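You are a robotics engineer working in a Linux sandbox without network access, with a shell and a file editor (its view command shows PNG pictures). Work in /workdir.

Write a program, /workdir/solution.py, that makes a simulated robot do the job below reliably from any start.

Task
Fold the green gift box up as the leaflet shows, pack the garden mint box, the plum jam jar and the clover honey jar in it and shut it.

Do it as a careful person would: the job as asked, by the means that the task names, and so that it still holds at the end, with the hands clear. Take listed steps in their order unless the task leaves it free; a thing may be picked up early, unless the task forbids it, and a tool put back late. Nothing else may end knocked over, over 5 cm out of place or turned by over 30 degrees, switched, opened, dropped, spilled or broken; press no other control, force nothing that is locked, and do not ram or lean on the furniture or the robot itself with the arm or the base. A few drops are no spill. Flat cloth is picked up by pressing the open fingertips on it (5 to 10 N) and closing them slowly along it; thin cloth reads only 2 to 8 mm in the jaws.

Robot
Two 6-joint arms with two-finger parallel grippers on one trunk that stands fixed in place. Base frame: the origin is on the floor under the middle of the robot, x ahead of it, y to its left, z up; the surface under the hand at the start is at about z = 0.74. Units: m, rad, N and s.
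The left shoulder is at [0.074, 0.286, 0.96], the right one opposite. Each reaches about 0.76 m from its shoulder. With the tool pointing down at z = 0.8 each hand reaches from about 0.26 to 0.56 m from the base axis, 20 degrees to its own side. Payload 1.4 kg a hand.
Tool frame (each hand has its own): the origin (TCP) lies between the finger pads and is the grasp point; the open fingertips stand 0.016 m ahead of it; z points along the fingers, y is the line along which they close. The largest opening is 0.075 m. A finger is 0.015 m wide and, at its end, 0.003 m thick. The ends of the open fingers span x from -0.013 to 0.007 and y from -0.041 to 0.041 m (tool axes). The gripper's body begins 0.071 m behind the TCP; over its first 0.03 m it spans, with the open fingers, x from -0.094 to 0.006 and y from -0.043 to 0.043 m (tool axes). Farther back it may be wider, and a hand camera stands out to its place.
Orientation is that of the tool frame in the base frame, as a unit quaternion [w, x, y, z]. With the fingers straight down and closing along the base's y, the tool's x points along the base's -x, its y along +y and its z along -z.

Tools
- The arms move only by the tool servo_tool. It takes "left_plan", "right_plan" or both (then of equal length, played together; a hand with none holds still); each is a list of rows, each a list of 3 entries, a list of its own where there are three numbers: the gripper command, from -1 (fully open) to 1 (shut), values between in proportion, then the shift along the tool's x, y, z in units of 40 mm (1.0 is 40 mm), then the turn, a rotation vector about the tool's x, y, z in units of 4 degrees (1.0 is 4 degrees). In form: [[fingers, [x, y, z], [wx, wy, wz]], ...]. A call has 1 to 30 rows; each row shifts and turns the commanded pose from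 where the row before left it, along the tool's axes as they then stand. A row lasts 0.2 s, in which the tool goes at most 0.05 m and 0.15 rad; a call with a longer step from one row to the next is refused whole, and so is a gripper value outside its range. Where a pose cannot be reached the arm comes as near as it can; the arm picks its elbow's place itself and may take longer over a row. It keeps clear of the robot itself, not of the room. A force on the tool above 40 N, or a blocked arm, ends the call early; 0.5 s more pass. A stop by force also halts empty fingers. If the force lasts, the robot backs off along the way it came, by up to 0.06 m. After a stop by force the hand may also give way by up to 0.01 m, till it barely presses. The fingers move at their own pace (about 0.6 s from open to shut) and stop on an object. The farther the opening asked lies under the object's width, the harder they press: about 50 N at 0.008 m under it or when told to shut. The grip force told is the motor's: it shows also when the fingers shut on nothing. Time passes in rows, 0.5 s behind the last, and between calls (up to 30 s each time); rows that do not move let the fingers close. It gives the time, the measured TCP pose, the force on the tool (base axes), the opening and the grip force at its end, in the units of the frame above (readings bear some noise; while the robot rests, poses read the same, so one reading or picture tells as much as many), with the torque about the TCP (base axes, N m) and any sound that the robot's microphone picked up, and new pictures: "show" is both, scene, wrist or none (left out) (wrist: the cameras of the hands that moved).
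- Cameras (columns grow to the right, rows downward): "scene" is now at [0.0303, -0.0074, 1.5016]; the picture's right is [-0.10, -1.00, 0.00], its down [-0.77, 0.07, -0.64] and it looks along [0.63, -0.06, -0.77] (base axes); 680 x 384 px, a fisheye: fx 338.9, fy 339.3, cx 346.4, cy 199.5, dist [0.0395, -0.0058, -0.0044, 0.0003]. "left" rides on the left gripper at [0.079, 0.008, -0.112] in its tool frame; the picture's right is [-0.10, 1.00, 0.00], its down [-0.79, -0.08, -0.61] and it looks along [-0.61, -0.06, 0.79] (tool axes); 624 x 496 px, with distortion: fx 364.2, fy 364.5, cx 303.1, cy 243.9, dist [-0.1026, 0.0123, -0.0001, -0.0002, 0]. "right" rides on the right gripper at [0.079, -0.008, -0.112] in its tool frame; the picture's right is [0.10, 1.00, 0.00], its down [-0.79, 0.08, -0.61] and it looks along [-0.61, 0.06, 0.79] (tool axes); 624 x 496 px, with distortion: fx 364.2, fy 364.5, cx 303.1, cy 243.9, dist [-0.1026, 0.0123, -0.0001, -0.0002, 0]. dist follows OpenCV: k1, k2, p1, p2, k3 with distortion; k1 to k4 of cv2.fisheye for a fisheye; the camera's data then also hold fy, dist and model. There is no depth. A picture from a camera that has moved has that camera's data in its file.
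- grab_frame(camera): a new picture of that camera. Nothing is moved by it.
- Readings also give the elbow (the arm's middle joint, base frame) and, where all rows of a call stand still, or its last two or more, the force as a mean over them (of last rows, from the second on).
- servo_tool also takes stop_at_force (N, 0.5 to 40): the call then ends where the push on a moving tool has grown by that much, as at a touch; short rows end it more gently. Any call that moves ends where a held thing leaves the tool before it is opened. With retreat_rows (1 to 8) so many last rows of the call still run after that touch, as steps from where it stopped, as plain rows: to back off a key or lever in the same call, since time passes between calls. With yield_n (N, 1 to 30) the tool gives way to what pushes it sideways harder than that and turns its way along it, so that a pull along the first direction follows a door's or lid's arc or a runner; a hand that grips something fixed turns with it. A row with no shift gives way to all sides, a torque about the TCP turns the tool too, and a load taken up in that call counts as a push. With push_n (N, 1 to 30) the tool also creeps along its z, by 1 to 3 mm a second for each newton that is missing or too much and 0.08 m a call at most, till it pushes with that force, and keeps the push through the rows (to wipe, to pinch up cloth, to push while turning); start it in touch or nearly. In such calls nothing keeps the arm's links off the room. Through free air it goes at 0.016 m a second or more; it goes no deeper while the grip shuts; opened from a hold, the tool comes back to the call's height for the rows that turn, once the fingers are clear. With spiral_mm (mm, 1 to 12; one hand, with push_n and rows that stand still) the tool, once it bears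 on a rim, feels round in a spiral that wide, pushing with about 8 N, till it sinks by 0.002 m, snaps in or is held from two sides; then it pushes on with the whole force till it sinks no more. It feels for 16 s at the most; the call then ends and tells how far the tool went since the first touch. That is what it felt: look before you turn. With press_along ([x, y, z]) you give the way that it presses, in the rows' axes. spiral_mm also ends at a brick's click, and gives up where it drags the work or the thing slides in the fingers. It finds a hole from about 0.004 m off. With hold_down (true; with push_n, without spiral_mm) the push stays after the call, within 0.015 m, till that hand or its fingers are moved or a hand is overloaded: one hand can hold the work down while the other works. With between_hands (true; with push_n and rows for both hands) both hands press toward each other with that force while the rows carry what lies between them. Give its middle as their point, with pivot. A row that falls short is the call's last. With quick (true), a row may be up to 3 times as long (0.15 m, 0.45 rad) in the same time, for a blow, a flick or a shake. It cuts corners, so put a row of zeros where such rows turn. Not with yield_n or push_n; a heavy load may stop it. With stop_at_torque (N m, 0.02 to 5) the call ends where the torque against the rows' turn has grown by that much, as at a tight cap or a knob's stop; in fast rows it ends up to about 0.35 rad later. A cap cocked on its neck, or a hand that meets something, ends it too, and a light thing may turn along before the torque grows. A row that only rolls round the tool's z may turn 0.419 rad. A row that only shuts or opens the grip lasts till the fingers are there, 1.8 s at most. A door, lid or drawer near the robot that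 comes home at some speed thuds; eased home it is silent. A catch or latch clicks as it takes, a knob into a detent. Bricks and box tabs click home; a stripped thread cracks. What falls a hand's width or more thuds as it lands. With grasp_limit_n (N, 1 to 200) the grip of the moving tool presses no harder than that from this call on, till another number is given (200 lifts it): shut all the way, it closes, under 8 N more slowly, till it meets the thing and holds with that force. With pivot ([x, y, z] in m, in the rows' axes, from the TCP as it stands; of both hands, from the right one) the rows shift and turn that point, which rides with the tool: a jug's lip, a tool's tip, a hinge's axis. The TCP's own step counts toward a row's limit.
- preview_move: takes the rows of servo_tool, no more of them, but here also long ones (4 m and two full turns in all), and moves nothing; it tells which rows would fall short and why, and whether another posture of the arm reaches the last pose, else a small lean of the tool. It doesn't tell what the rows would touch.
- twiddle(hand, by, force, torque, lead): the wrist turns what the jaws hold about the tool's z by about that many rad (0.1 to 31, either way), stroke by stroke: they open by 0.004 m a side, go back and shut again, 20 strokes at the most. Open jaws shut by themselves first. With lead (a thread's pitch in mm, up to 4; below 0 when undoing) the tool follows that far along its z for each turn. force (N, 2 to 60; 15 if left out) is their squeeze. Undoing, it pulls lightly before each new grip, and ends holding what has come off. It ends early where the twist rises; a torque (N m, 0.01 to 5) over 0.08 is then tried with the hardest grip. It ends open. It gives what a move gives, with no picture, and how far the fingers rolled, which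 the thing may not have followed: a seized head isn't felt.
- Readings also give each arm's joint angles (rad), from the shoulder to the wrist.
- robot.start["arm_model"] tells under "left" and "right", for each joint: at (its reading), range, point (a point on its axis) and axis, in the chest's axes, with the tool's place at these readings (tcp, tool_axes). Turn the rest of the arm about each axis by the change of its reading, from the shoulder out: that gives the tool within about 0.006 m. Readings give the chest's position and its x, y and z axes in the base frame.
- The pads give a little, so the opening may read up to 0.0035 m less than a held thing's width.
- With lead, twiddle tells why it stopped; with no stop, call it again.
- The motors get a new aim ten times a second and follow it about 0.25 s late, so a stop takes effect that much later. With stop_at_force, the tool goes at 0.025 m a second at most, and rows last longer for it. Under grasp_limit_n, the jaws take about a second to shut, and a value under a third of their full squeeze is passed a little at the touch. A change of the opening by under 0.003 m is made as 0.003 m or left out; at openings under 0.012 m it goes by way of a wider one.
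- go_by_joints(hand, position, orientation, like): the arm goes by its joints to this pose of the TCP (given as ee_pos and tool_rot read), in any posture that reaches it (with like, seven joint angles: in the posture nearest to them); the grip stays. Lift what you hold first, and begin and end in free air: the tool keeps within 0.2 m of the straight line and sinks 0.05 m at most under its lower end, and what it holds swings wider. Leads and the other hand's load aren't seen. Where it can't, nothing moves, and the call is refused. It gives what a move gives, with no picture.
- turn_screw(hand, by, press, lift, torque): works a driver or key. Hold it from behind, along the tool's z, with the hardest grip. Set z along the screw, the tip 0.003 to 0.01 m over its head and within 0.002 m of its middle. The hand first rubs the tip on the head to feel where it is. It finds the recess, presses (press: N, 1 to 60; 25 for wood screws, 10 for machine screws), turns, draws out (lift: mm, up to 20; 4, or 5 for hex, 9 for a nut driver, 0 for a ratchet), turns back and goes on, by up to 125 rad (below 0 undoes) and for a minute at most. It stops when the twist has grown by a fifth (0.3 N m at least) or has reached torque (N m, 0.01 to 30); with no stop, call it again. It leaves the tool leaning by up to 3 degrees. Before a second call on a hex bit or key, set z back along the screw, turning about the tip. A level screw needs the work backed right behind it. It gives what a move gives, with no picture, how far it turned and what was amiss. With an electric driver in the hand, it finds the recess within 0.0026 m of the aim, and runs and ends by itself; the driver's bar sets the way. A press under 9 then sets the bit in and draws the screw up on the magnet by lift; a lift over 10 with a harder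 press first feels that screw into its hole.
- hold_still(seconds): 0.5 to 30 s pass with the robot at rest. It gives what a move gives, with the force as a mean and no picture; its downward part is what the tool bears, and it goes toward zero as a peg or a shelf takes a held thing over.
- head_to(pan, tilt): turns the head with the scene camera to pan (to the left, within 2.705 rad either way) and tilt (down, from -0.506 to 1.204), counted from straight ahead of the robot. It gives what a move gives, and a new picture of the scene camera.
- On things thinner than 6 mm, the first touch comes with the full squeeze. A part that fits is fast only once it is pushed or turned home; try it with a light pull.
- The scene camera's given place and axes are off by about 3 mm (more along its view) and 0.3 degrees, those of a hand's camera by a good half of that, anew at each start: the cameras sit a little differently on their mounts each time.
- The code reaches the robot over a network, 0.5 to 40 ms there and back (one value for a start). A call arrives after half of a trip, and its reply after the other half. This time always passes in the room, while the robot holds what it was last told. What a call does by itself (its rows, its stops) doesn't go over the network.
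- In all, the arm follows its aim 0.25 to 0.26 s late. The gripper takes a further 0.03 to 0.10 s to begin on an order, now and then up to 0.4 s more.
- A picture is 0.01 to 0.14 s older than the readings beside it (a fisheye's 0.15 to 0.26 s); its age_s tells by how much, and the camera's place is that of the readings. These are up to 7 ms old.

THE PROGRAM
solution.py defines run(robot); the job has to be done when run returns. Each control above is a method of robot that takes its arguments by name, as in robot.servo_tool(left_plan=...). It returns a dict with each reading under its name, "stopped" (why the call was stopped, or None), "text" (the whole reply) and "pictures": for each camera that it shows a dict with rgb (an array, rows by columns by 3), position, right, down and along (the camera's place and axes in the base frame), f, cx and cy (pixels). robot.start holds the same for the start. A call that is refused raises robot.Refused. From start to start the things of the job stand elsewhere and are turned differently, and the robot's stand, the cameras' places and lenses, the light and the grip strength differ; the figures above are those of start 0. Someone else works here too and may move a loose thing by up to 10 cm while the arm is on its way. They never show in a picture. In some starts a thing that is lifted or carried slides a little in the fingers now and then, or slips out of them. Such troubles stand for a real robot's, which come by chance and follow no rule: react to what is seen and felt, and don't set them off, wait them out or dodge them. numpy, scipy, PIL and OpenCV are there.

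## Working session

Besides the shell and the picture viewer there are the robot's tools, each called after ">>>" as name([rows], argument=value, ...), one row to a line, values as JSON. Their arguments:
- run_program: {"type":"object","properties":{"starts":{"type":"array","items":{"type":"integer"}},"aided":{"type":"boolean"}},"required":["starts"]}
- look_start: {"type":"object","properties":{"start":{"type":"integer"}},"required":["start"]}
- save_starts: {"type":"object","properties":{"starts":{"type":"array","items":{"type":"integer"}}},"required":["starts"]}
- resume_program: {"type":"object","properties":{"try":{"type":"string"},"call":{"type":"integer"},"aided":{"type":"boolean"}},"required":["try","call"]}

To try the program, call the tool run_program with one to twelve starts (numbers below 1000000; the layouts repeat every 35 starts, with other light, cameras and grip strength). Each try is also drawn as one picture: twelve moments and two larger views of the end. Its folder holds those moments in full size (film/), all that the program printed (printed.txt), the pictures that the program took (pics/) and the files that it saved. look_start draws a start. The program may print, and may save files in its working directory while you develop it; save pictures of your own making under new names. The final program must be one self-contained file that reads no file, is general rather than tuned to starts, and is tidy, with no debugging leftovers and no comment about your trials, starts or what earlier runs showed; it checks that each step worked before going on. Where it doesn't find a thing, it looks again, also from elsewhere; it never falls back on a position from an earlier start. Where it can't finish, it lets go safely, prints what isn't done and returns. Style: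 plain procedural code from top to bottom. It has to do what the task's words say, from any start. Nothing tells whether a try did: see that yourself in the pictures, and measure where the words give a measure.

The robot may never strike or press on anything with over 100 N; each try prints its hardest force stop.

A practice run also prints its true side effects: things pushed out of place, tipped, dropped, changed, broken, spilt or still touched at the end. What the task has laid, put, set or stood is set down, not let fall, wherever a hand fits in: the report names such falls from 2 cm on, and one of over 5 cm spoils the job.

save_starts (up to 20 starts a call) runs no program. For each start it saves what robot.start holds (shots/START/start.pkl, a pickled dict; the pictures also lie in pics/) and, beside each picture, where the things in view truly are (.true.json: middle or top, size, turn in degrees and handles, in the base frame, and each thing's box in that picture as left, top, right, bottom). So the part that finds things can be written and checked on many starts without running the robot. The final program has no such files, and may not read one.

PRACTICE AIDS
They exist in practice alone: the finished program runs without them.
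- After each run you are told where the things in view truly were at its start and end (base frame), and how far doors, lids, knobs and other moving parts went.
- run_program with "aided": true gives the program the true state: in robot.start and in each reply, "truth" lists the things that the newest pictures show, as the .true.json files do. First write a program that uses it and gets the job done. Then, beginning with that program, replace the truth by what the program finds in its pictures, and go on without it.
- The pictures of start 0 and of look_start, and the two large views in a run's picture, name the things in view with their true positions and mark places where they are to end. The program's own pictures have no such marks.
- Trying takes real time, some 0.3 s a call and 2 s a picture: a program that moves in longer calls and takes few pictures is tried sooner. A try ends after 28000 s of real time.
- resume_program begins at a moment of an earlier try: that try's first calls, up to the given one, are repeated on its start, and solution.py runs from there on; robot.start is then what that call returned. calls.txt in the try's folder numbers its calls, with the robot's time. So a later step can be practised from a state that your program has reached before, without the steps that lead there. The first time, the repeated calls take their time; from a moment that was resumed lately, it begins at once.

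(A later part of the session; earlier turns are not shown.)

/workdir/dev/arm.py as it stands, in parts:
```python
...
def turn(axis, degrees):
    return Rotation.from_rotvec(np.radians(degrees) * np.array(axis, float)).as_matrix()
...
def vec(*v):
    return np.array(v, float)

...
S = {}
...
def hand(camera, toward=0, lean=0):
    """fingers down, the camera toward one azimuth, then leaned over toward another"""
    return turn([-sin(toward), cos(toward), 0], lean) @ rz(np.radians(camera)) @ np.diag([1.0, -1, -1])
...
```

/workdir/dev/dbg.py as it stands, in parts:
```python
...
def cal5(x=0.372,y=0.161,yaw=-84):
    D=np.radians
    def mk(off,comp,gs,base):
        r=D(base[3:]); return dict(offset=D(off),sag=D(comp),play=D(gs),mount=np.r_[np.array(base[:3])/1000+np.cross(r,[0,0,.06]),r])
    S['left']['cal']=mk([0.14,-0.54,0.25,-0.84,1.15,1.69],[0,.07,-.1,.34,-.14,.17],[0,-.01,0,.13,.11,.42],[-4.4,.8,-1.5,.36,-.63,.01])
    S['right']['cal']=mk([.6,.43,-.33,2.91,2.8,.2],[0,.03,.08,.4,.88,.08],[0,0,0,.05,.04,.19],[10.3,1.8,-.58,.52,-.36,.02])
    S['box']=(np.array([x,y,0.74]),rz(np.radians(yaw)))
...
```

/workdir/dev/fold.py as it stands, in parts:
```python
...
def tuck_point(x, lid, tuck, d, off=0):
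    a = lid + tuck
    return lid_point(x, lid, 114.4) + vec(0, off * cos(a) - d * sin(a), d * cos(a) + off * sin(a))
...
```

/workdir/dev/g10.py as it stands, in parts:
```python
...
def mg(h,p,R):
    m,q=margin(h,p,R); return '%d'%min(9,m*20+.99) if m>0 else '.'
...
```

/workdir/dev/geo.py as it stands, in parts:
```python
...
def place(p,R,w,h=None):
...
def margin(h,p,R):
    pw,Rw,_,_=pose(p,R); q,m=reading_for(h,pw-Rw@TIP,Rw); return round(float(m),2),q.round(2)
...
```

```bash
cd /workdir/dev && cat vis.py dbg.py mk chk.py e40.py
```

```text
# ---------------------------------------------------------------- the box (mm: x right, y toward the lid)
CARD = 3.0
def mirrored(half):
    return half + [(-x, y) for x, y in half[::-1]]
# name: parent, a point of the crease, azimuth in which the panel lies from it, outline in the flat blank
PANELS = {'base': (None, (0, 0), 0, mirrored([(98.3, -59), (98.3, 59)])),
          'front': ('base', (0, -59), -90, mirrored([(10, -121.6), (94.9, -121.6), (94.9, -59)])),
          'back': ('base', (0, 59), 90, mirrored([(94.9, 59), (94.9, 122)])),
          'lid': ('back', (0, 122), 90, mirrored([(87.1, 122), (87.1, 236.4)])),
          'tuck': ('lid', (0, 236.4), 90, mirrored([(82.5, 236.4), (81.6, 277), (75.3, 287), (64, 292.7)]))}
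for side, s in SIDE.items():
    EAR = [(94.9, 63), (146, 64), (149.4, 68), (149.4, 103.7), (125, 117.3), (94.9, 120.7)]
    for name, parent, crease, outline in (
            ('front ear', 'front', 94.9, [(x, -y) for x, y in EAR]),
            ('back ear', 'back', 94.9, EAR),
            ('outer', 'base', 98.3, [(98.3, -61.5), (161.3, -61.5), (161.3, 61.5), (98.3, 61.5)]),
            ('top', side + ' outer', 161.3, [(161.3, -56.4), (168.2, -56.4), (168.2, 56.4), (161.3, 56.4)]),
            ('inner', side + ' top', 168.2, [(168.2, -56.4), (228.5, -53), (228.5, 53), (168.2, 56.4)]),
            ('wing', 'lid', 87.1, [(87.1, 123.4), (105.7, 131), (118.3, 141.5), (131.7, 158.5), (140.5, 174), (140.4, 210.5), (87.1, 230)])):
        PANELS[side + ' ' + name] = (parent, (-s * crease, 0), 90 + 90 * s, [(-s * x, y) for x, y in outline])

def folded(angles):
    """for each panel the turn and shift that take it from the flat blank to its place"""
    placed = {'base': (np.eye(3), np.zeros(3))}
    for name, (parent, crease, out, _) in PANELS.items():
        if parent:
            R, t = placed[parent]
            F, c = turn([sin(out), -cos(out), 0], angles.get(name, 0)), vec(*crease, CARD / 2)
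            placed[name] = R @ F, t + R @ (c - F @ c)
    return placed

# ======== development only
import pickle, sys, traceback, re
np.set_printoptions(suppress=True,linewidth=200)
class Log:
    def __init__(s, robot):
        s.r = robot; s.start = robot.start; s.Refused = robot.Refused; s.log = []; s.n = 0
        s.keep('start', {}, robot.start)
    def keep(s, name, kw, r):
        d = {k: v for k, v in r.items() if k != 'pictures'}
        d['pictures'] = {c: {k: (v if k != 'rgb' else cv2.imencode('.jpg', v[:, :, ::-1], [1, 97])[1]) for k, v in p.items()} for c, p in (r.get('pictures') or {}).items()}
        s.log.append((s.n, name, kw, d))
    def __getattr__(s, name):
        def f(**kw):
            s.n += 1
            r = getattr(s.r, name)(**kw)
            s.keep(name, kw, r)
            for l in r.get('text','').split('\n'):
                if 'lick' in l or 'ound' in l or 'thud' in l: print('SOUND #%d'%s.n,l[:200])
            return r
        return f
QUIET=('hover','press','down','under','rest')
def where(h,t=''):
    if t in QUIET: return
    p,R=tip(h); Q=S['box'][1]
    print(t,h[0],local(p).round(1),'aim',local(S[h]['aim'][0]).round(),'F',(S[h]['force']@Q).round(),'w',round(S[h]['width'],1),S[h]['grip'])
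DEC=1
SHORT={'front wall':'F','back wall':'B','lid':'lid','tuck flap':'tuck'}
def truth(cams=('scene',),t='',set_box=False):
    th={}
    for c in cams:
        r=S['robot'].grab_frame(camera=c)
        for x in r.get('truth',[]): th[x['name'].replace('green gift box','').strip()]=x
    a={SHORT.get(k,''.join(w[0] for w in k.split())):round(v['now'],DEC) for k,v in th.items() if 'now' in v}
    b=th.get('')
    print('  T',t,'#%d'%S['robot'].n,b and (b['centre'],b['yaw'],b['tilt']),' '.join('%s=%g'%kv for kv in sorted(a.items())))
    if set_box and b: S['box']=(np.array([*b['centre'][:2],0.74]),rz(np.radians(b['yaw'])))
    return a
def expect(**a):
    A=S.setdefault('expect',{})
    for k,v in a.items():
        k=k.replace('_',' ')
        for n in ([k] if k in PANELS else [n for n in PANELS if n.endswith(k)]): A[n]=v
def cal5(x=0.372,y=0.161,yaw=-84):
    D=np.radians
    def mk(off,comp,gs,base):
        r=D(base[3:]); return dict(offset=D(off),sag=D(comp),play=D(gs),mount=np.r_[np.array(base[:3])/1000+np.cross(r,[0,0,.06]),r])
    S['left']['cal']=mk([0.14,-0.54,0.25,-0.84,1.15,1.69],[0,.07,-.1,.34,-.14,.17],[0,-.01,0,.13,.11,.42],[-4.4,.8,-1.5,.36,-.63,.01])
    S['right']['cal']=mk([.6,.43,-.33,2.91,2.8,.2],[0,.03,.08,.4,.88,.08],[0,0,0,.05,.04,.19],[10.3,1.8,-.58,.52,-.36,.02])
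    S['box']=(np.array([x,y,0.74]),rz(np.radians(yaw)))
def jump(h,key):
    p,R,w,F=key; q=target(h,p,R); p2,R2=fk(h,q); k=Rotation.from_matrix(R2).as_quat()
    read(S['robot'].go_by_joints(hand=h,position=p2.tolist(),orientation=[k[3],k[0],k[1],k[2]]))
    w=(75 if S[h]['width']>30 else 0) if w is None else w
    S[h].update(command=q,target=q,aim=(p,R,w,F),opening=w)
def mark(name):
    """keep the state for a resume after this call"""
    S.setdefault('marks',{})[name]=pickle.dumps({k:v for k,v in S.items() if k not in('robot','reply','marks')})
    print('MARK',name,S['robot'].n)
def run(robot):
    robot=Log(robot)
    begin(robot)
    if 'RESUME' in globals():
        S.update(pickle.loads(RESUME))
    old=sys.stdout; sys.stdout=open('out.txt','w')
    try: main(robot)
    except Exception: traceback.print_exc(file=sys.stdout); traceback.print_exc(file=old)
    finally:
        pickle.dump(robot.log,open('log.pkl','wb')); pickle.dump(S.get('marks',{}),open('marks.pkl','wb')); sys.stdout.close(); sys.stdout=old
#!/usr/bin/env python3
# mk exp.py [RUN MARK]
import sys,os,glob,pickle,re
os.chdir('/workdir/dev')
src=''.join(open(f).read() for f in ['arm.py','vis.py','fold.py','dbg.py',sys.argv[1]] if os.path.exists(f))
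if len(sys.argv)>2:
    run=sorted(glob.glob('/workdir/runs/'+sys.argv[2]+'*'))[-1]
    n=int(re.findall(r'MARK %s (\d+)'%sys.argv[3],open(run+'/out.txt').read())[-1])
    n+=int(open(run+'/calls.txt').read().strip().split('\n')[-1].split()[0])-pickle.load(open(run+'/log.pkl','rb'))[-1][0]
    src+='\nRESUME=%r\n'%(pickle.load(open(run+'/marks.pkl','rb'))[sys.argv[3]])
    print('resume',os.path.basename(run),n)
open('/workdir/solution.py','w').write(src); compile(src,'s','exec')
os.system('python3 chk.py')
# dry run of an experiment against an ideal robot
import sys,numpy as np
src=open('/workdir/solution.py').read(); G={}; exec(src,G)
import pickle,geo
S=G['S']; hits={}; last={}
def note(k,d):
    fr=sys._getframe(); names=[]
    while fr:
        if fr.f_code.co_filename=='<string>' and fr.f_code.co_name not in('f','plan','move','send','run','target','settle','move_both'): names.append('%s:%d'%(fr.f_code.co_name,fr.f_lineno) if not names else fr.f_code.co_name)
        fr=fr.f_back
    w='<'.join(names[:2]); h=hits.setdefault(w,{}); h[k]=min(h.get(k,999),d)
def parts(h,q):
    p,R=G['true_pose'](h,q); Q=S['box'][1]; geo.S.update(box=S['box']); geo.S[h]['cal']=S[h]['cal']
    return geo.place(G['local'](p+R@G['TIP']),Q.T@R,S[h]['opening'],h)
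def check(h,q):
    if 'box' not in S: return
    P=last[h]=parts(h,q); o='left' if h=='right' else 'right'
    fr=sys._getframe(); tr=False
    while fr: tr|=fr.f_code.co_name=='travel'; fr=fr.f_back
    for k,X in P.items():
        if k[0]!='f' or tr:
            if X[:,2].min()<8: note(h[0]+'.'+k+'/table',X[:,2].min())
            for n,d in geo.panel_dist(X[::2],S.get('expect',{})).items():
                if d<10: note(h[0]+'.'+k+'/'+n,d)
        W=S['box'][0]+X@S['box'][1].T/1000
        if k!='arm' and W[np.abs(W[:,1])<.45,0].min(initial=1)<0.185: note(h[0]+'.'+k+'/BODY',W[:,0].min()*1000)
    if o in last:
        d=geo.cKDTree(np.vstack(list(P.values()))[::3]).query(np.vstack(list(last[o].values()))[::3])[0].min()
        if d<22: note('hands',d)
st=G['steps']; cnt=[0]
def steps(h,q0,q1,w):
    r=st(h,q0,q1,w); cnt[0]+=1
    if len(r)>2:
        for q,_ in r: check(h,q)
    elif cnt[0]%2: check(h,S[h]['target'])
    return r
G['steps']=steps
class Fake:
    Refused=Exception
    def __init__(s,st):
        s.start=dict(pickle.load(open(f'/workdir/shots/{st}/start.pkl','rb'))); s.start['pictures']={}; s.d=dict(s.start); s.t=0
    def put(s,h,q):
        k=-G['SIDE'][h]; s.d[h+'_joint angles']=[k*q[0],q[1],0,q[2],q[3],k*q[4]+np.pi/2,k*q[5]]; check(h,q)
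    def go_by_joints(s,hand,position,orientation):
        o=orientation; q,m=G['ik'](hand,np.array(position),G['Rotation'].from_quat([*o[1:],o[0]]).as_matrix()); s.put(hand,q); s.t+=1.2
        return dict(s.d)
    def servo_tool(s,**k):
        for h in('left','right'):
            if h+'_plan' in k: s.put(h,S[h]['target']); n=len(k[h+'_plan']); s.d[h+'_width']=max(S[h]['opening'],0)/1000 or (0.062 if k.get('grasp_limit_n',200)<50 else 0)
        s.t+=n*.2+.5
        for h in('left','right'): s.d[h+'_wrist_force']=list(-S[h]['aim'][3])
        s.d['text']='click'
        return dict(s.d)
    def __getattr__(s,n): return lambda **k:dict(s.d)
r=Fake(5); G['run'](r); print('sim time',round(r.t))
for w,h in hits.items(): print(w,', '.join('%s %.0f'%kv for kv in h.items()))
L=[l for l in open('out.txt') if 'UNREACH' in l or 'Error' in l or 'File' in l]
print(''.join(L[::max(1,len(L)//8)]),end='')
def main(robot):
    release('left',100); travel('left',pose((-220,-20,150),hand(-110,-110,30),0)); truth(set_box=True)
    travel('right',pose((250,-30,150),hand(-90,-90,30),68))
    pack('garden mint box',vec(0.359,-0.195,0.745),242)
    pack('plum jam jar',vec(0.505,-0.274,0.745),185)
    pack('clover honey jar',vec(0.432,-0.234,0.745),190)
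    truth(set_box=True)
    r=robot.grab_frame(camera='scene')
    for x in r.get('truth',[]):
        if x['name'] in ITEMS: print(x['name'],local(x['centre']).round(),x.get('yaw'),x.get('tilt'))
    mark('k')
    grip_side('right'); truth(set_box=True)
    fold_wing('left',168); truth(set_box=True); expect(left_wing=100)
    grip_side('left',-16,46); release('right',100); truth(set_box=True)
    fold_wing('right',168); truth(set_box=True); expect(right_wing=100)
    p,R,w,F=S['left']['aim']; move('left',[(p,R,30,F*0)],rest=2,grasp_limit_n=200); move('left',[(p+[-0.04,0,0.05],R,30,F*0),(p+[-0.04,0.1,0.1],R,30,F*0)])
    mark('w')
    travel('right',pose((190,40,250),hand(0,0,50),50))
    fold_tuck()
    shut_lid()
```

```bash
cd /workdir/dev && cat geo.py g10.py sh.py pr; ./mk e40.py 071 r
```

```text
# offline clearance checks and drawings
import numpy as np, cv2
from scipy.spatial import cKDTree
exec(''.join(open('/workdir/dev/'+f).read() for f in ('arm.py','vis.py','fold.py','dbg.py')))
def boxpts(x0,x1,y0,y1,z0,z1,s=8):
    g=np.stack(np.meshgrid(*[np.linspace(a,b,int(abs(b-a)/s)+2) for a,b in((x0,x1),(y0,y1),(z0,z1))]),-1).reshape(-1,3); return g
import functools
def gripper(w): return gripper_(int(round(max(w,0)/4)*4))
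@functools.cache
def gripper_(w):
    P={}
    for k,s in(('f+',1),('f-',-1)):
        L=[]
        for z in np.r_[np.arange(16,-20,-2.),np.arange(-20,-61,-4)]:
            xl=np.interp(-z,[-16,0,22,37,50],[-4,-18,-40,-60,-92]); th=3+(16-z)*.34
            for x in np.linspace(xl,7,int((7-xl)/3)+2):
                t=th*np.interp(x,[xl,max(xl+.1,-10)],[0.4,1]) if xl<-12 else th
                L+=[(x,s*(w/2+u),z) for u in(0,t/2,t)]
        P[k]=np.array(L)
    P['plate']=np.vstack([boxpts(-94,7,-43,43,-80,-60),boxpts(-80,0,-w/2-27,w/2+27,-68,-58,12)])
    a=np.linspace(0,6.28,20); P['wrist']=np.array([(-44+30*np.cos(t),30*np.sin(t),z) for t in a for z in np.arange(-80,-200,-10)])
    P['cam']=np.vstack([boxpts(70,95,-18,18,-135,-100),np.linspace((0,0,-160),(80,0,-125),12)])
    for k in P: P[k]=P[k]-[0,0,16]
    return P
def place(p,R,w,h=None):
    G={k:v@R.T+np.array(p,float) for k,v in gripper(w).items()}
    if h:
        pw,Rw,_,_=pose(p,R); q,m=reading_for(h,pw-Rw@TIP,Rw); J,A,_=frames(h,q); J=local(J)
        L=[]
        A=A@S['box'][1]
        for a,b,r in((J[3],J[4],33),(J[2],J[3],33),(J[4]-A[4]*35,J[4]-A[4]*100,33)):
            d=(b-a)/np.linalg.norm(b-a); u=np.cross(d,[.3,.5,.8]);u/=np.linalg.norm(u); v=np.cross(d,u)
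            L+=[a+(b-a)*t+r*(np.cos(f)*u+np.sin(f)*v) for t in np.linspace(0,1,14) for f in np.linspace(0,6,10)]
        G['arm']=np.array(L[:280]); G['motor']=np.array(L[280:])
    return G
def margin(h,p,R):
    pw,Rw,_,_=pose(p,R); q,m=reading_for(h,pw-Rw@TIP,Rw); return round(float(m),2),q.round(2)
def panel_dist(P,angles):
    out={}
    for n,(R,t) in folded(angles).items():
        Q=(P-t)@R; poly=np.array(PANELS[n][3],float); a=poly;b=np.roll(poly,-1,0); d=b-a
        s=np.clip(((Q[:,None,:2]-a)*d).sum(2)/(d*d).sum(1),0,1); e=np.linalg.norm(Q[:,None,:2]-a-s[...,None]*d,axis=2).min(1)
        cr=d[:,0]*(Q[:,None,1]-a[:,1])-d[:,1]*(Q[:,None,0]-a[:,0]); ins=(cr>=0).all(1)|(cr<=0).all(1)
        out[n]=np.hypot(np.where(ins,0,e),np.maximum(np.abs(Q[:,2]-1.5)-1.5,0)).min()
    return out
def clear(G,angles,other=None,lim=12):
    s=[]
    for k,P in G.items():
        if P[:,2].min()<lim and k[0]!='f': s.append('%s/table %.0f'%(k,P[:,2].min()))
        s+=['%s/%s %.0f'%(k,n,d) for n,d in panel_dist(P,angles).items() if d<lim]
        if other:
            for k2,P2 in other.items():
                d=cKDTree(P).query(P2)[0].min()
                if d<30: s.append('%s~%s %.0f'%(k,k2,d))
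    return ', '.join(s)
def draw(scenes,views=((-90,0),(180,0),(-90,90)),k=0.9,c=(0,30,70),size=(370,300)):
    rows=[]
    for angles,Gs in scenes:
        ims=[]
        for az,el in views:
            f=vec(cos(az)*cos(el),sin(az)*cos(el),sin(el)); r=vec(-sin(az),cos(az),0); u=np.cross(f,r)
            im=np.full((size[1],size[0],3),255,np.uint8); pr=lambda P:np.int32(np.c_[(P-c)@r*k+size[0]/2,size[1]/2-(P-c)@u*k])
            for G,col in zip(Gs,((200,80,0),(0,0,220))):
                for n,P in G.items():
                    if n not in('cam','arm'): cv2.polylines(im,[cv2.convexHull(pr(P))],1,col)
                    else:
                        for x,y in pr(P): cv2.circle(im,(int(x),int(y)),0,col)
            for n,(R,t) in folded(angles).items():
                cv2.polylines(im,[pr(np.c_[np.array(PANELS[n][3],float),np.full(len(PANELS[n][3]),1.5)]@R.T+t)],1,(0,130,0),1,cv2.LINE_AA)
            ims.append(im)
        rows.append(np.hstack(ims))
    cv2.imwrite('/workdir/dev/t.png',np.vstack(rows))
S.update(left={},right={}); cal5()
from geo import *
cal5(0.41,0.17,-91)
BOX={'front':89,'back':89}
for s in SIDE: BOX.update({s+' outer':90,s+' top':90,s+' inner':90,s+' front ear':90,s+' back ear':90})
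def mg(h,p,R):
    m,q=margin(h,p,R); return '%d'%min(9,m*20+.99) if m>0 else '.'
if __name__=='__main__':
  print('wing sweep: rows theta; toward 20..-100, lean 35,45,55,65')
  for h in SIDE:
    for th in (0,45,90,130,170):
        p=across(h,vec(87+45*cos(th),59-45*sin(th),118))
        print(h,th,' '.join('%d:'%t+''.join(mg(h,p,own(h,hand(t,t,l))) for l in (35,45,55,65)) for t in range(20,-101,-20)))
  print('tuck grip: pitch lean, theta 0..110')
  for h in SIDE:
   for x in (55,0):
    for lean in (0,20,45,60,75):
      for cam in (0,180):
        print(h,x,lean,cam,''.join(mg(h,across(h,vec(x,59-30*sin(th),179+30*cos(th))),own(h,turn([1,0,0],th)@hand(cam,0,lean))) for th in range(0,161,10)),end=' | ')
      print()
import sys,glob,cv2,numpy as np,os,re
# usage: sh.py run cam cols scale [first last]
run=sorted(glob.glob('/workdir/runs/'+sys.argv[1]+'*'))[-1]
cams=sys.argv[2].split(','); n=int(sys.argv[3]); k=float(sys.argv[4])
fs=sorted([f for f in glob.glob(run+'/pics/*.png') if any(f.endswith(c+'.png') for c in cams)],key=lambda f:int(os.path.basename(f).split('_')[0]))
num=lambda f:int(os.path.basename(f).split('_')[0])
if len(sys.argv)>5:
    if ',' in sys.argv[5]: fs=[f for f in fs if str(num(f)) in sys.argv[5].split(',')]
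    else: fs=[f for f in fs if int(sys.argv[5])<=num(f)<=int(sys.argv[6])]
ims=[]
for f in fs:
    im=cv2.imread(f)
    if 'scene' in f:
        x,y,w=[int(v) for v in os.environ.get('CROP','160,90,370').split(',')]
        im=cv2.resize(im[y:y+int(w*496/624),x:x+w],(624,496),interpolation=cv2.INTER_CUBIC)
    else: im=im[::-1,::-1]
    im=cv2.resize((255*(im/255.)**0.75).astype(np.uint8),None,fx=k,fy=k,interpolation=cv2.INTER_AREA if k<1 else cv2.INTER_CUBIC)
    cv2.putText(im,os.path.basename(f)[:-4],(4,16),0,0.55,(0,255,255),1); ims.append(im)
while len(ims)%n: ims.append(ims[0]*0)
cv2.imwrite('/workdir/dev/t.jpg',np.vstack([np.hstack(ims[i:i+n]) for i in range(0,len(ims),n)]))
#!/bin/sh
for d in $(ls -d /workdir/runs/$1*); do echo "== $d"; grep -v '^\.\.\.\.' $d/out.txt | sed -E 's/ [A-Za-z]+=-?0(\.[0-9])?\b//g; s/  */ /g; s/\[ /[/g; s/ \]/]/g' | cut -c1-${W:-220}; done
sim time 155
travel:203<pack r.f+/tuck 0, r.f-/tuck 0, r.f+/lid 0, r.f-/right wing 0, r.plate/tuck 1, r.f+/right wing 6
fold_wing:500<main hands 18
main:627 l.cam/BODY 185
fold_tuck:519<main r.motor/BODY 182
shut_lid:528<main r.wrist/BODY 154, r.motor/BODY 152
travel:203<shut_lid r.wrist/BODY 165, r.motor/BODY 168, r.f-/tuck 0, r.f+/tuck 0, r.f-/lid 7
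shut_lid:537<main l.plate/tuck 0, l.plate/lid 1, l.plate/left wing 6
UNREACHABLE right [-11.   3. 107.] [1.05 1.32 0.24 1.2  0.5  0.98]
UNREACHABLE right [-36.   9.  80.] [1.06 1.38 0.24 1.14 0.5  0.99]
UNREACHABLE right [-36.  12.  39.] [1.05 1.45 0.24 1.07 0.5  0.99]
UNREACHABLE right [-36.  13.  18.] [1.05 1.49 0.24 1.03 0.5  0.99]
UNREACHABLE right [-36.   9.  28.] [1.06 1.47 0.24 1.05 0.5  0.99]
UNREACHABLE right [-36.  -3.  89.] [1.08 1.36 0.24 1.17 0.51 1.01]
UNREACHABLE right [ 40.  -8. 167.] [ 1.01  0.82  2.27 -1.6   0.03 -1.62]
UNREACHABLE right [ 40. -38. 147.] [ 1.09  0.94  2.29 -1.78  0.1  -1.68]
UNREACHABLE right [ 89. -61. 171.] [ 1.08  0.62  2.58 -1.64  0.1  -1.49]
resume 071_start5 365
```

```bash
cd /workdir/runs && ls 071_start5 071_start5/film | head -50; cat /workdir/dev/e39.py
```

```text
071_start5:
calls.txt
film
film.png
log.pkl
marks.pkl
out.txt
pics
printed.txt
solution.py

071_start5/film:
00_402s.png
01_423s.png
02_471s.png
03_478s.png
04_481s.png
05_482s.png
06_491s.png
07_493s.png
08_498s.png
09_501s.png
10_508s.png
11_508s.png
def main(robot):
    latch('right')
    move('right',[side_key('right',(80,0,90),0,30,pitch=40)],grasp_limit_n=200); truth(set_box=True)
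    expect(outer=90,top=90,inner=90,ear=90,right_wing=4)
    mark('r')
```

View /workdir/runs/071_start5/film.png

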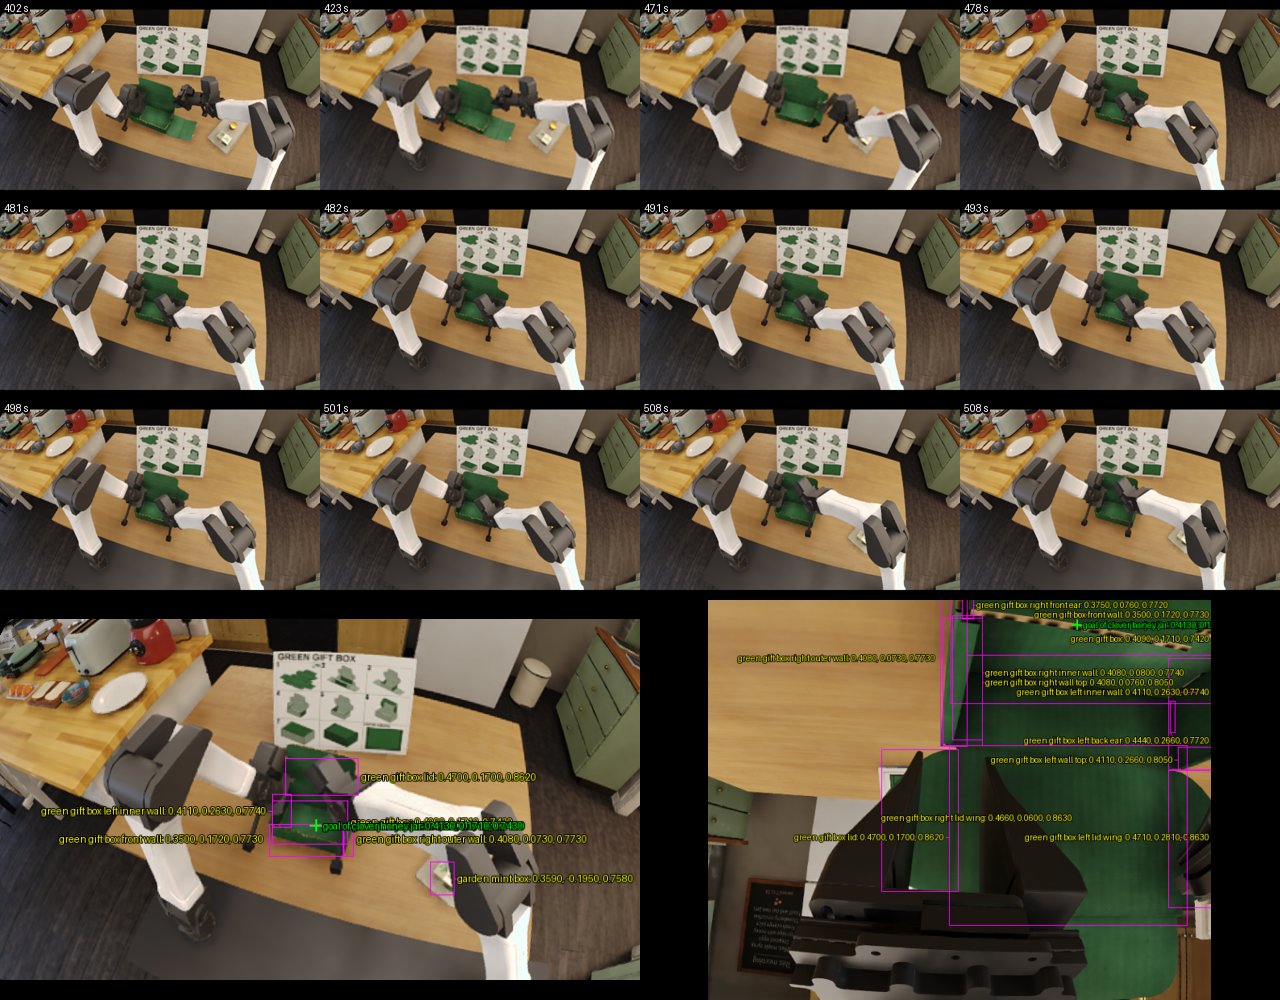

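```bash
cd /workdir/dev && cat > g11.py <<'E'
from g10 import *
for bx in ((0.41,0.17,-90),(0.38,0.17,-90),(0.38,0.17,-75),(0.41,0.17,-75),(0.38,0.2,-75)):
    cal5(*bx); print(bx)
    for nm,pl,up,be in (('mint',(-36,5),12,8),('mint',(36,5),12,8),('plum',(-40,-17),22,9),('hon',(-16,26),24,11)):
        print('  ',nm,pl,' '.join('%d:'%az+''.join(mg('right',vec(pl[0],pl[1]+be,up),hand(az,az,l)) for l in (25,30,36,44)) for az in (-90,-80,-70,-60)))
E
python3 g11.py; cat lay.py | head -50
```

```text
(0.41, 0.17, -90)
   mint (-36, 5) -90:.... -80:...9 -70:..79 -60:.199
   mint (36, 5) -90:9999 -80:9999 -70:9999 -60:9999
   plum (-40, -17) -90:...2 -80:..39 -70:..99 -60:.499
   hon (-16, 26) -90:...4 -80:..39 -70:..99 -60:.299
(0.38, 0.17, -90)
   mint (-36, 5) -90:...5 -80:..69 -70:.499 -60:.899
   mint (36, 5) -90:9999 -80:9999 -70:9999 -60:9999
   plum (-40, -17) -90:...6 -80:.189 -70:.699 -60:2999
   hon (-16, 26) -90:..29 -80:.199 -70:.699 -60:1999
(0.38, 0.17, -75)
   mint (-36, 5) -90:.299 -80:.799 -70:2999 -60:3999
   mint (36, 5) -90:9999 -80:9999 -70:9999 -60:9999
   plum (-40, -17) -90:.799 -80:4999 -70:6999 -60:8999
   hon (-16, 26) -90:.199 -80:.699 -70:.999 -60:1999
(0.41, 0.17, -75)
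   mint (-36, 5) -90:..59 -80:.199 -70:.499 -60:.699
   mint (36, 5) -90:9999 -80:9999 -70:9999 -60:9999
   plum (-40, -17) -90:.199 -80:.699 -70:.999 -60:1999
   hon (-16, 26) -90:..49 -80:..99 -70:.299 -60:.399
(0.38, 0.2, -75)
   mint (-36, 5) -90:...8 -80:..49 -70:..99 -60:.199
   mint (36, 5) -90:7999 -80:9999 -70:9999 -60:9999
   plum (-40, -17) -90:..29 -80:..99 -70:.399 -60:.699
   hon (-16, 26) -90:...9 -80:..49 -70:..89 -60:..99
import json,glob,numpy as np,cv2
OUT=[(0,-121.6),(95,-121),(125,-117),(149.4,-104),(149.4,-64),(160,-61.5),(228.5,-53),(228.5,53),(160,61.5),(149.4,64),(149.4,104),(125,117),(95,121),(118,141),(140.5,174),(140.5,210),(87,230),(82,277),(64,292.7)]
OUT=np.array(OUT+[(-x,y) for x,y in OUT[::-1]])/1000
def load(s):
    th={}
    for f in glob.glob(f'/workdir/shots/{s}/**/*.true.json',recursive=True):
        d=json.load(open(f)); d=d if isinstance(d,list) else d.get('things',d)
        for x in d: th[x['name']]=x
    return th
def R2(a): a=np.radians(a); return np.array([[np.cos(a),-np.sin(a)],[np.sin(a),np.cos(a)]])
if __name__=='__main__':
    ims=[]
    for s in range(35):
        th=load(s); im=np.full((200,270,3),255,np.uint8)
        P=lambda p:np.round(np.c_[150-np.atleast_2d(p)[:,1]*210,200-np.atleast_2d(p)[:,0]*210]).astype(np.int32)
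        b=th.get('green gift box')
        if s==0: print(th.keys()); print({k:v for k,v in th.items() if 'tray' in k or 'leaf' in k or k=='green gift box'})
        if b: cv2.fillPoly(im,[P(OUT@R2(b['yaw']).T+b['centre'][:2])],(120,200,120)); cv2.polylines(im,[P(np.array([[-.098,-.059],[.098,-.059],[.098,.059],[-.098,.059]])@R2(b['yaw']).T+b['centre'][:2])],1,(0,90,0))
        for k,v in th.items():
            if 'tray' in k or 'leaf' in k:
                c=v.get('centre') or v.get('top'); z=np.array(v['size'][:2])/2
                cv2.polylines(im,[P((np.array([[-1,-1],[1,-1],[1,1],[-1,1]])*z)@R2(v['yaw']).T+c[:2])],1,(0,0,200))
        for y in(.3,-.3): cv2.circle(im,tuple(int(v) for v in P([.06,y])[0]),5,(0,0,0),-1)
        cv2.circle(im,tuple(int(v) for v in P([.06,-.3])[0]),int(.6*210),(200,200,200))
        cv2.putText(im,str(s),(4,16),0,0.55,(0,0,0),1); cv2.rectangle(im,(0,0),(269,199),(150,150,150)); ims.append(im)
    cv2.imwrite('t.png',np.vstack([np.hstack(ims[i:i+7]) for i in range(0,35,7)]))
```

```bash
cd /workdir/dev && python3 lay.py | cut -c1-900
```

```text
dict_keys(['green gift box', 'garden mint box', 'green gift box inside', 'plum jam jar', 'clover honey jar', 'preserves tray', 'green gift box front wall', 'green gift box right front ear', 'green gift box left front ear', 'green gift box right outer wall', 'green gift box right inner wall', 'green gift box right wall top', 'green gift box left outer wall', 'green gift box left wall top', 'green gift box back wall', 'green gift box left inner wall'])
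{'green gift box': {'name': 'green gift box', 'centre': [0.42, 0.139, 0.741], 'size': [0.196, 0.118, 0.003], 'yaw': -61.0, 'tilt': 0, 'foot_top_z': [0.74, 0.743], 'box': [303, 105, 506, 265]}, 'preserves tray': {'name': 'preserves tray', 'centre': [0.412, -0.294, 0.745], 'size': [0.13, 0.27, 0.011], 'yaw': -112.0, 'tilt': 0, 'foot_top_z': [0.74, 0.751], 'box': [-38, 89, 104, 298]}}
```

View /workdir/dev/t.png

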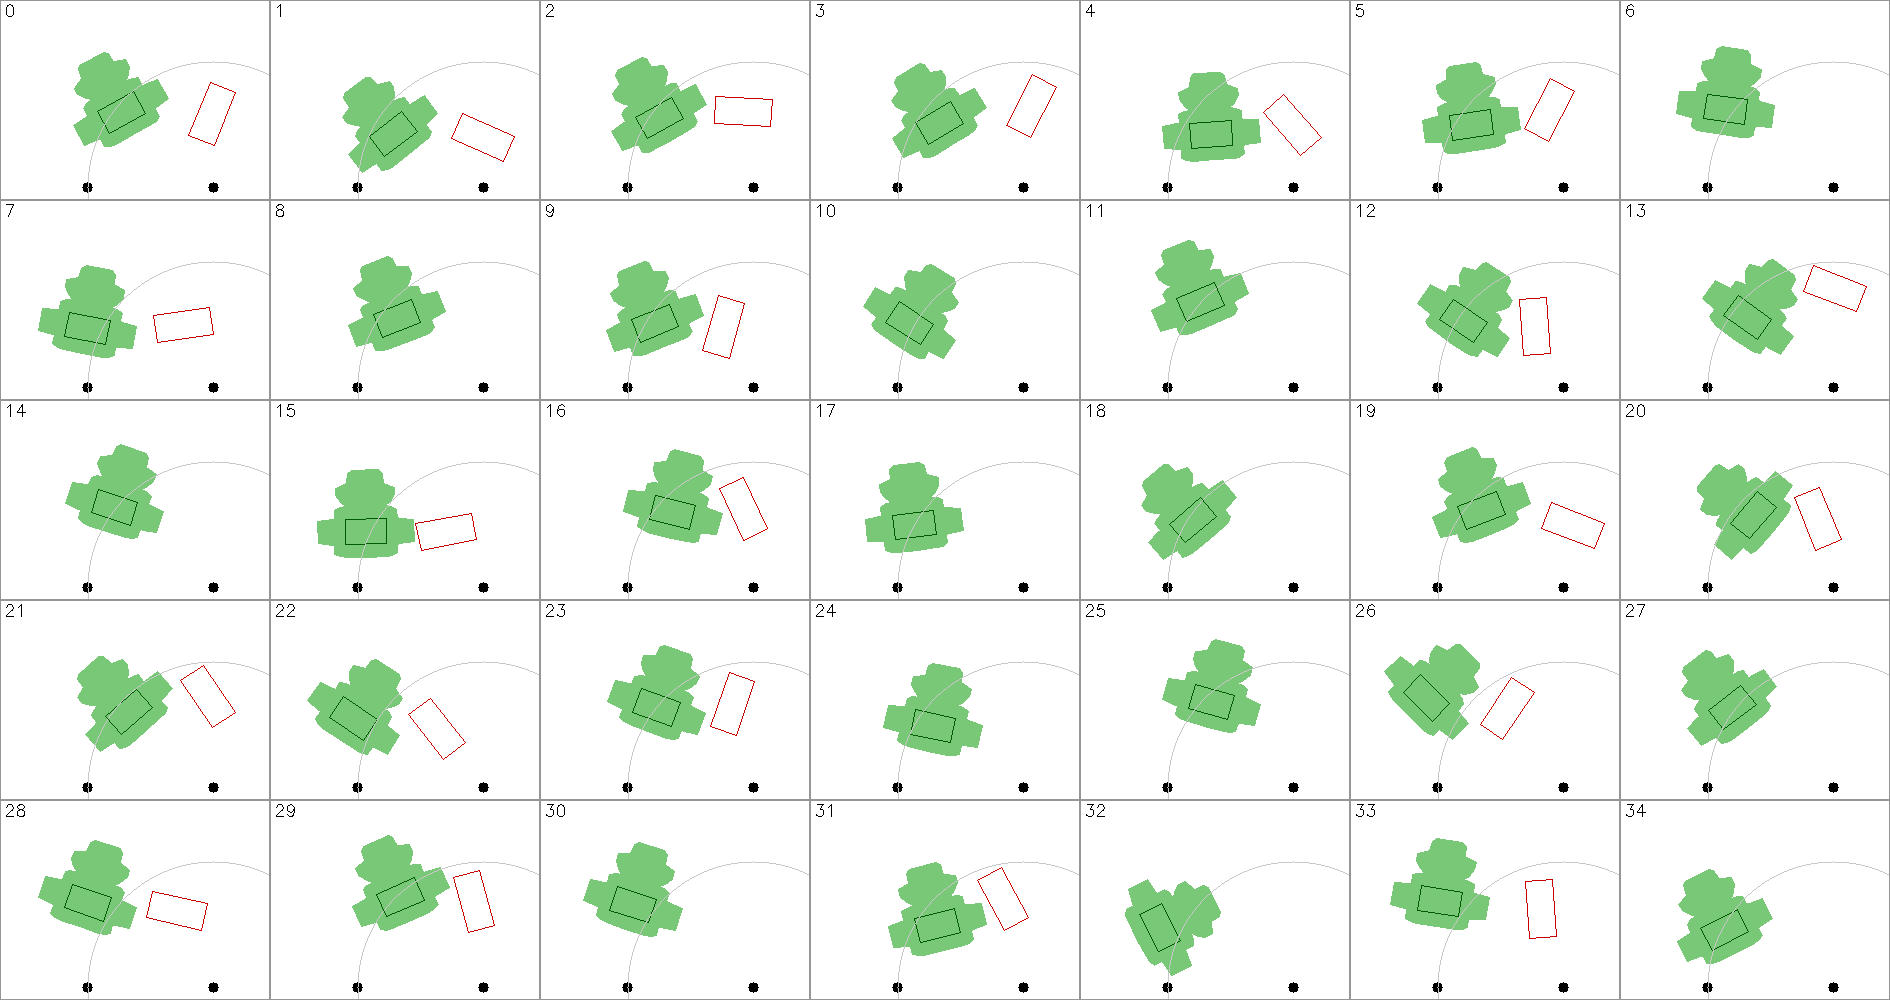

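```bash
cd /workdir/dev && cat > g12.py <<'E'
from g10 import *
def body(h,p,R,w=0):
    G=place(p,R,w,h); return min((S['box'][0]+X@S['box'][1].T/1000)[:,0].min() for k,X in G.items() if k!='arm')
for bx in ((0.41,0.17,-90),(0.41,0.17,-75),(0.44,0.17,-90),(0.44,0.17,-105),(0.41,0.17,-105),(0.385,0.17,-80)):
    cal5(*bx); print(bx)
    for lean in (45,55,65,75):
        s=''
        for lid,tuck in ((0,0),(0,45),(0,90),(20,70),(42,50),(42,65),(50,70)):
            R=turn([1,0,0],lid+tuck)@hand(0,0,lean); p=tuck_point(40,lid,tuck,22)
            m,q=margin('right',p,R); s+=' %5.2f/%3.0f'%(m,body('right',p,R)*1000)
        print('  ',lean,s)
E
python3 g12.py
```

```text
(0.41, 0.17, -90)
   45   0.34/427  1.06/304  0.13/245  0.05/206 -0.12/168 -0.43/169 -0.64/167
   55   0.78/427  1.05/318  0.10/264  0.01/225 -0.16/187 -0.42/187 -0.61/186
   65   0.65/427  0.93/335  0.10/287 -0.00/248 -0.18/210 -0.39/210 -0.56/207
   75   0.55/427  0.74/342  0.12/314  0.01/275 -0.17/237 -0.32/237 -0.46/232
(0.41, 0.17, -75)
   45  -0.82/433  0.88/343  0.14/285  0.02/247 -0.19/210 -0.49/207 -0.70/203
   55  -0.25/439  0.87/350  0.15/310  0.02/272 -0.19/235 -0.46/232 -0.65/226
   65   0.33/444  0.69/360  0.18/338  0.05/300 -0.16/263 -0.38/260 -0.57/253
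   75   0.31/449  0.48/371  0.23/363  0.11/325 -0.09/288 -0.27/283 -0.44/275
(0.44, 0.17, -90)
   45  -0.19/457  1.04/334  0.18/275  0.10/236 -0.07/198 -0.38/197 -0.58/195
   55   0.54/457  1.02/348  0.16/294  0.06/255 -0.11/217 -0.37/216 -0.55/214
   65   0.63/457  0.97/365  0.16/317  0.06/278 -0.12/240 -0.33/239 -0.49/235
   75   0.52/457  0.76/372  0.18/344  0.08/305 -0.10/267 -0.25/266 -0.39/261
(0.44, 0.17, -105)
   45   0.79/425  1.21/300  0.22/246  0.18/208  0.05/171 -0.29/169 -0.50/169
   55   0.96/421  1.11/306  0.16/257  0.11/220 -0.01/183 -0.28/181 -0.47/180
   65   0.87/415  0.89/317  0.12/273  0.06/236 -0.06/200 -0.27/199 -0.43/196
   75   0.80/410  0.66/331  0.11/294  0.04/257 -0.09/221 -0.24/221 -0.37/216
(0.41, 0.17, -105)
   45   0.96/395  1.24/270  0.18/216  0.14/179  0.02/142 -0.34/141 -0.56/141
   55   0.99/391  1.08/276  0.11/227  0.07/190 -0.05/153 -0.33/153 -0.53/152
   65   0.91/385  0.85/287  0.07/243  0.02/206 -0.11/170 -0.32/170 -0.49/167
   75   0.84/380  0.62/301  0.05/264 -0.01/227 -0.14/191 -0.29/192 -0.42/188
(0.385, 0.17, -80)
   45   0.05/406  0.97/305  0.08/246 -0.02/208 -0.22/170 -0.53/170 -0.73/167
   55   0.68/410  0.96/318  0.07/269 -0.04/231 -0.24/193 -0.51/193 -0.70/189
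   65   0.53/414  0.83/326  0.09/296 -0.03/257 -0.23/220 -0.45/219 -0.63/214
   75   0.41/417  0.62/337  0.13/325  0.01/287 -0.19/249 -0.35/246 -0.51/238
```

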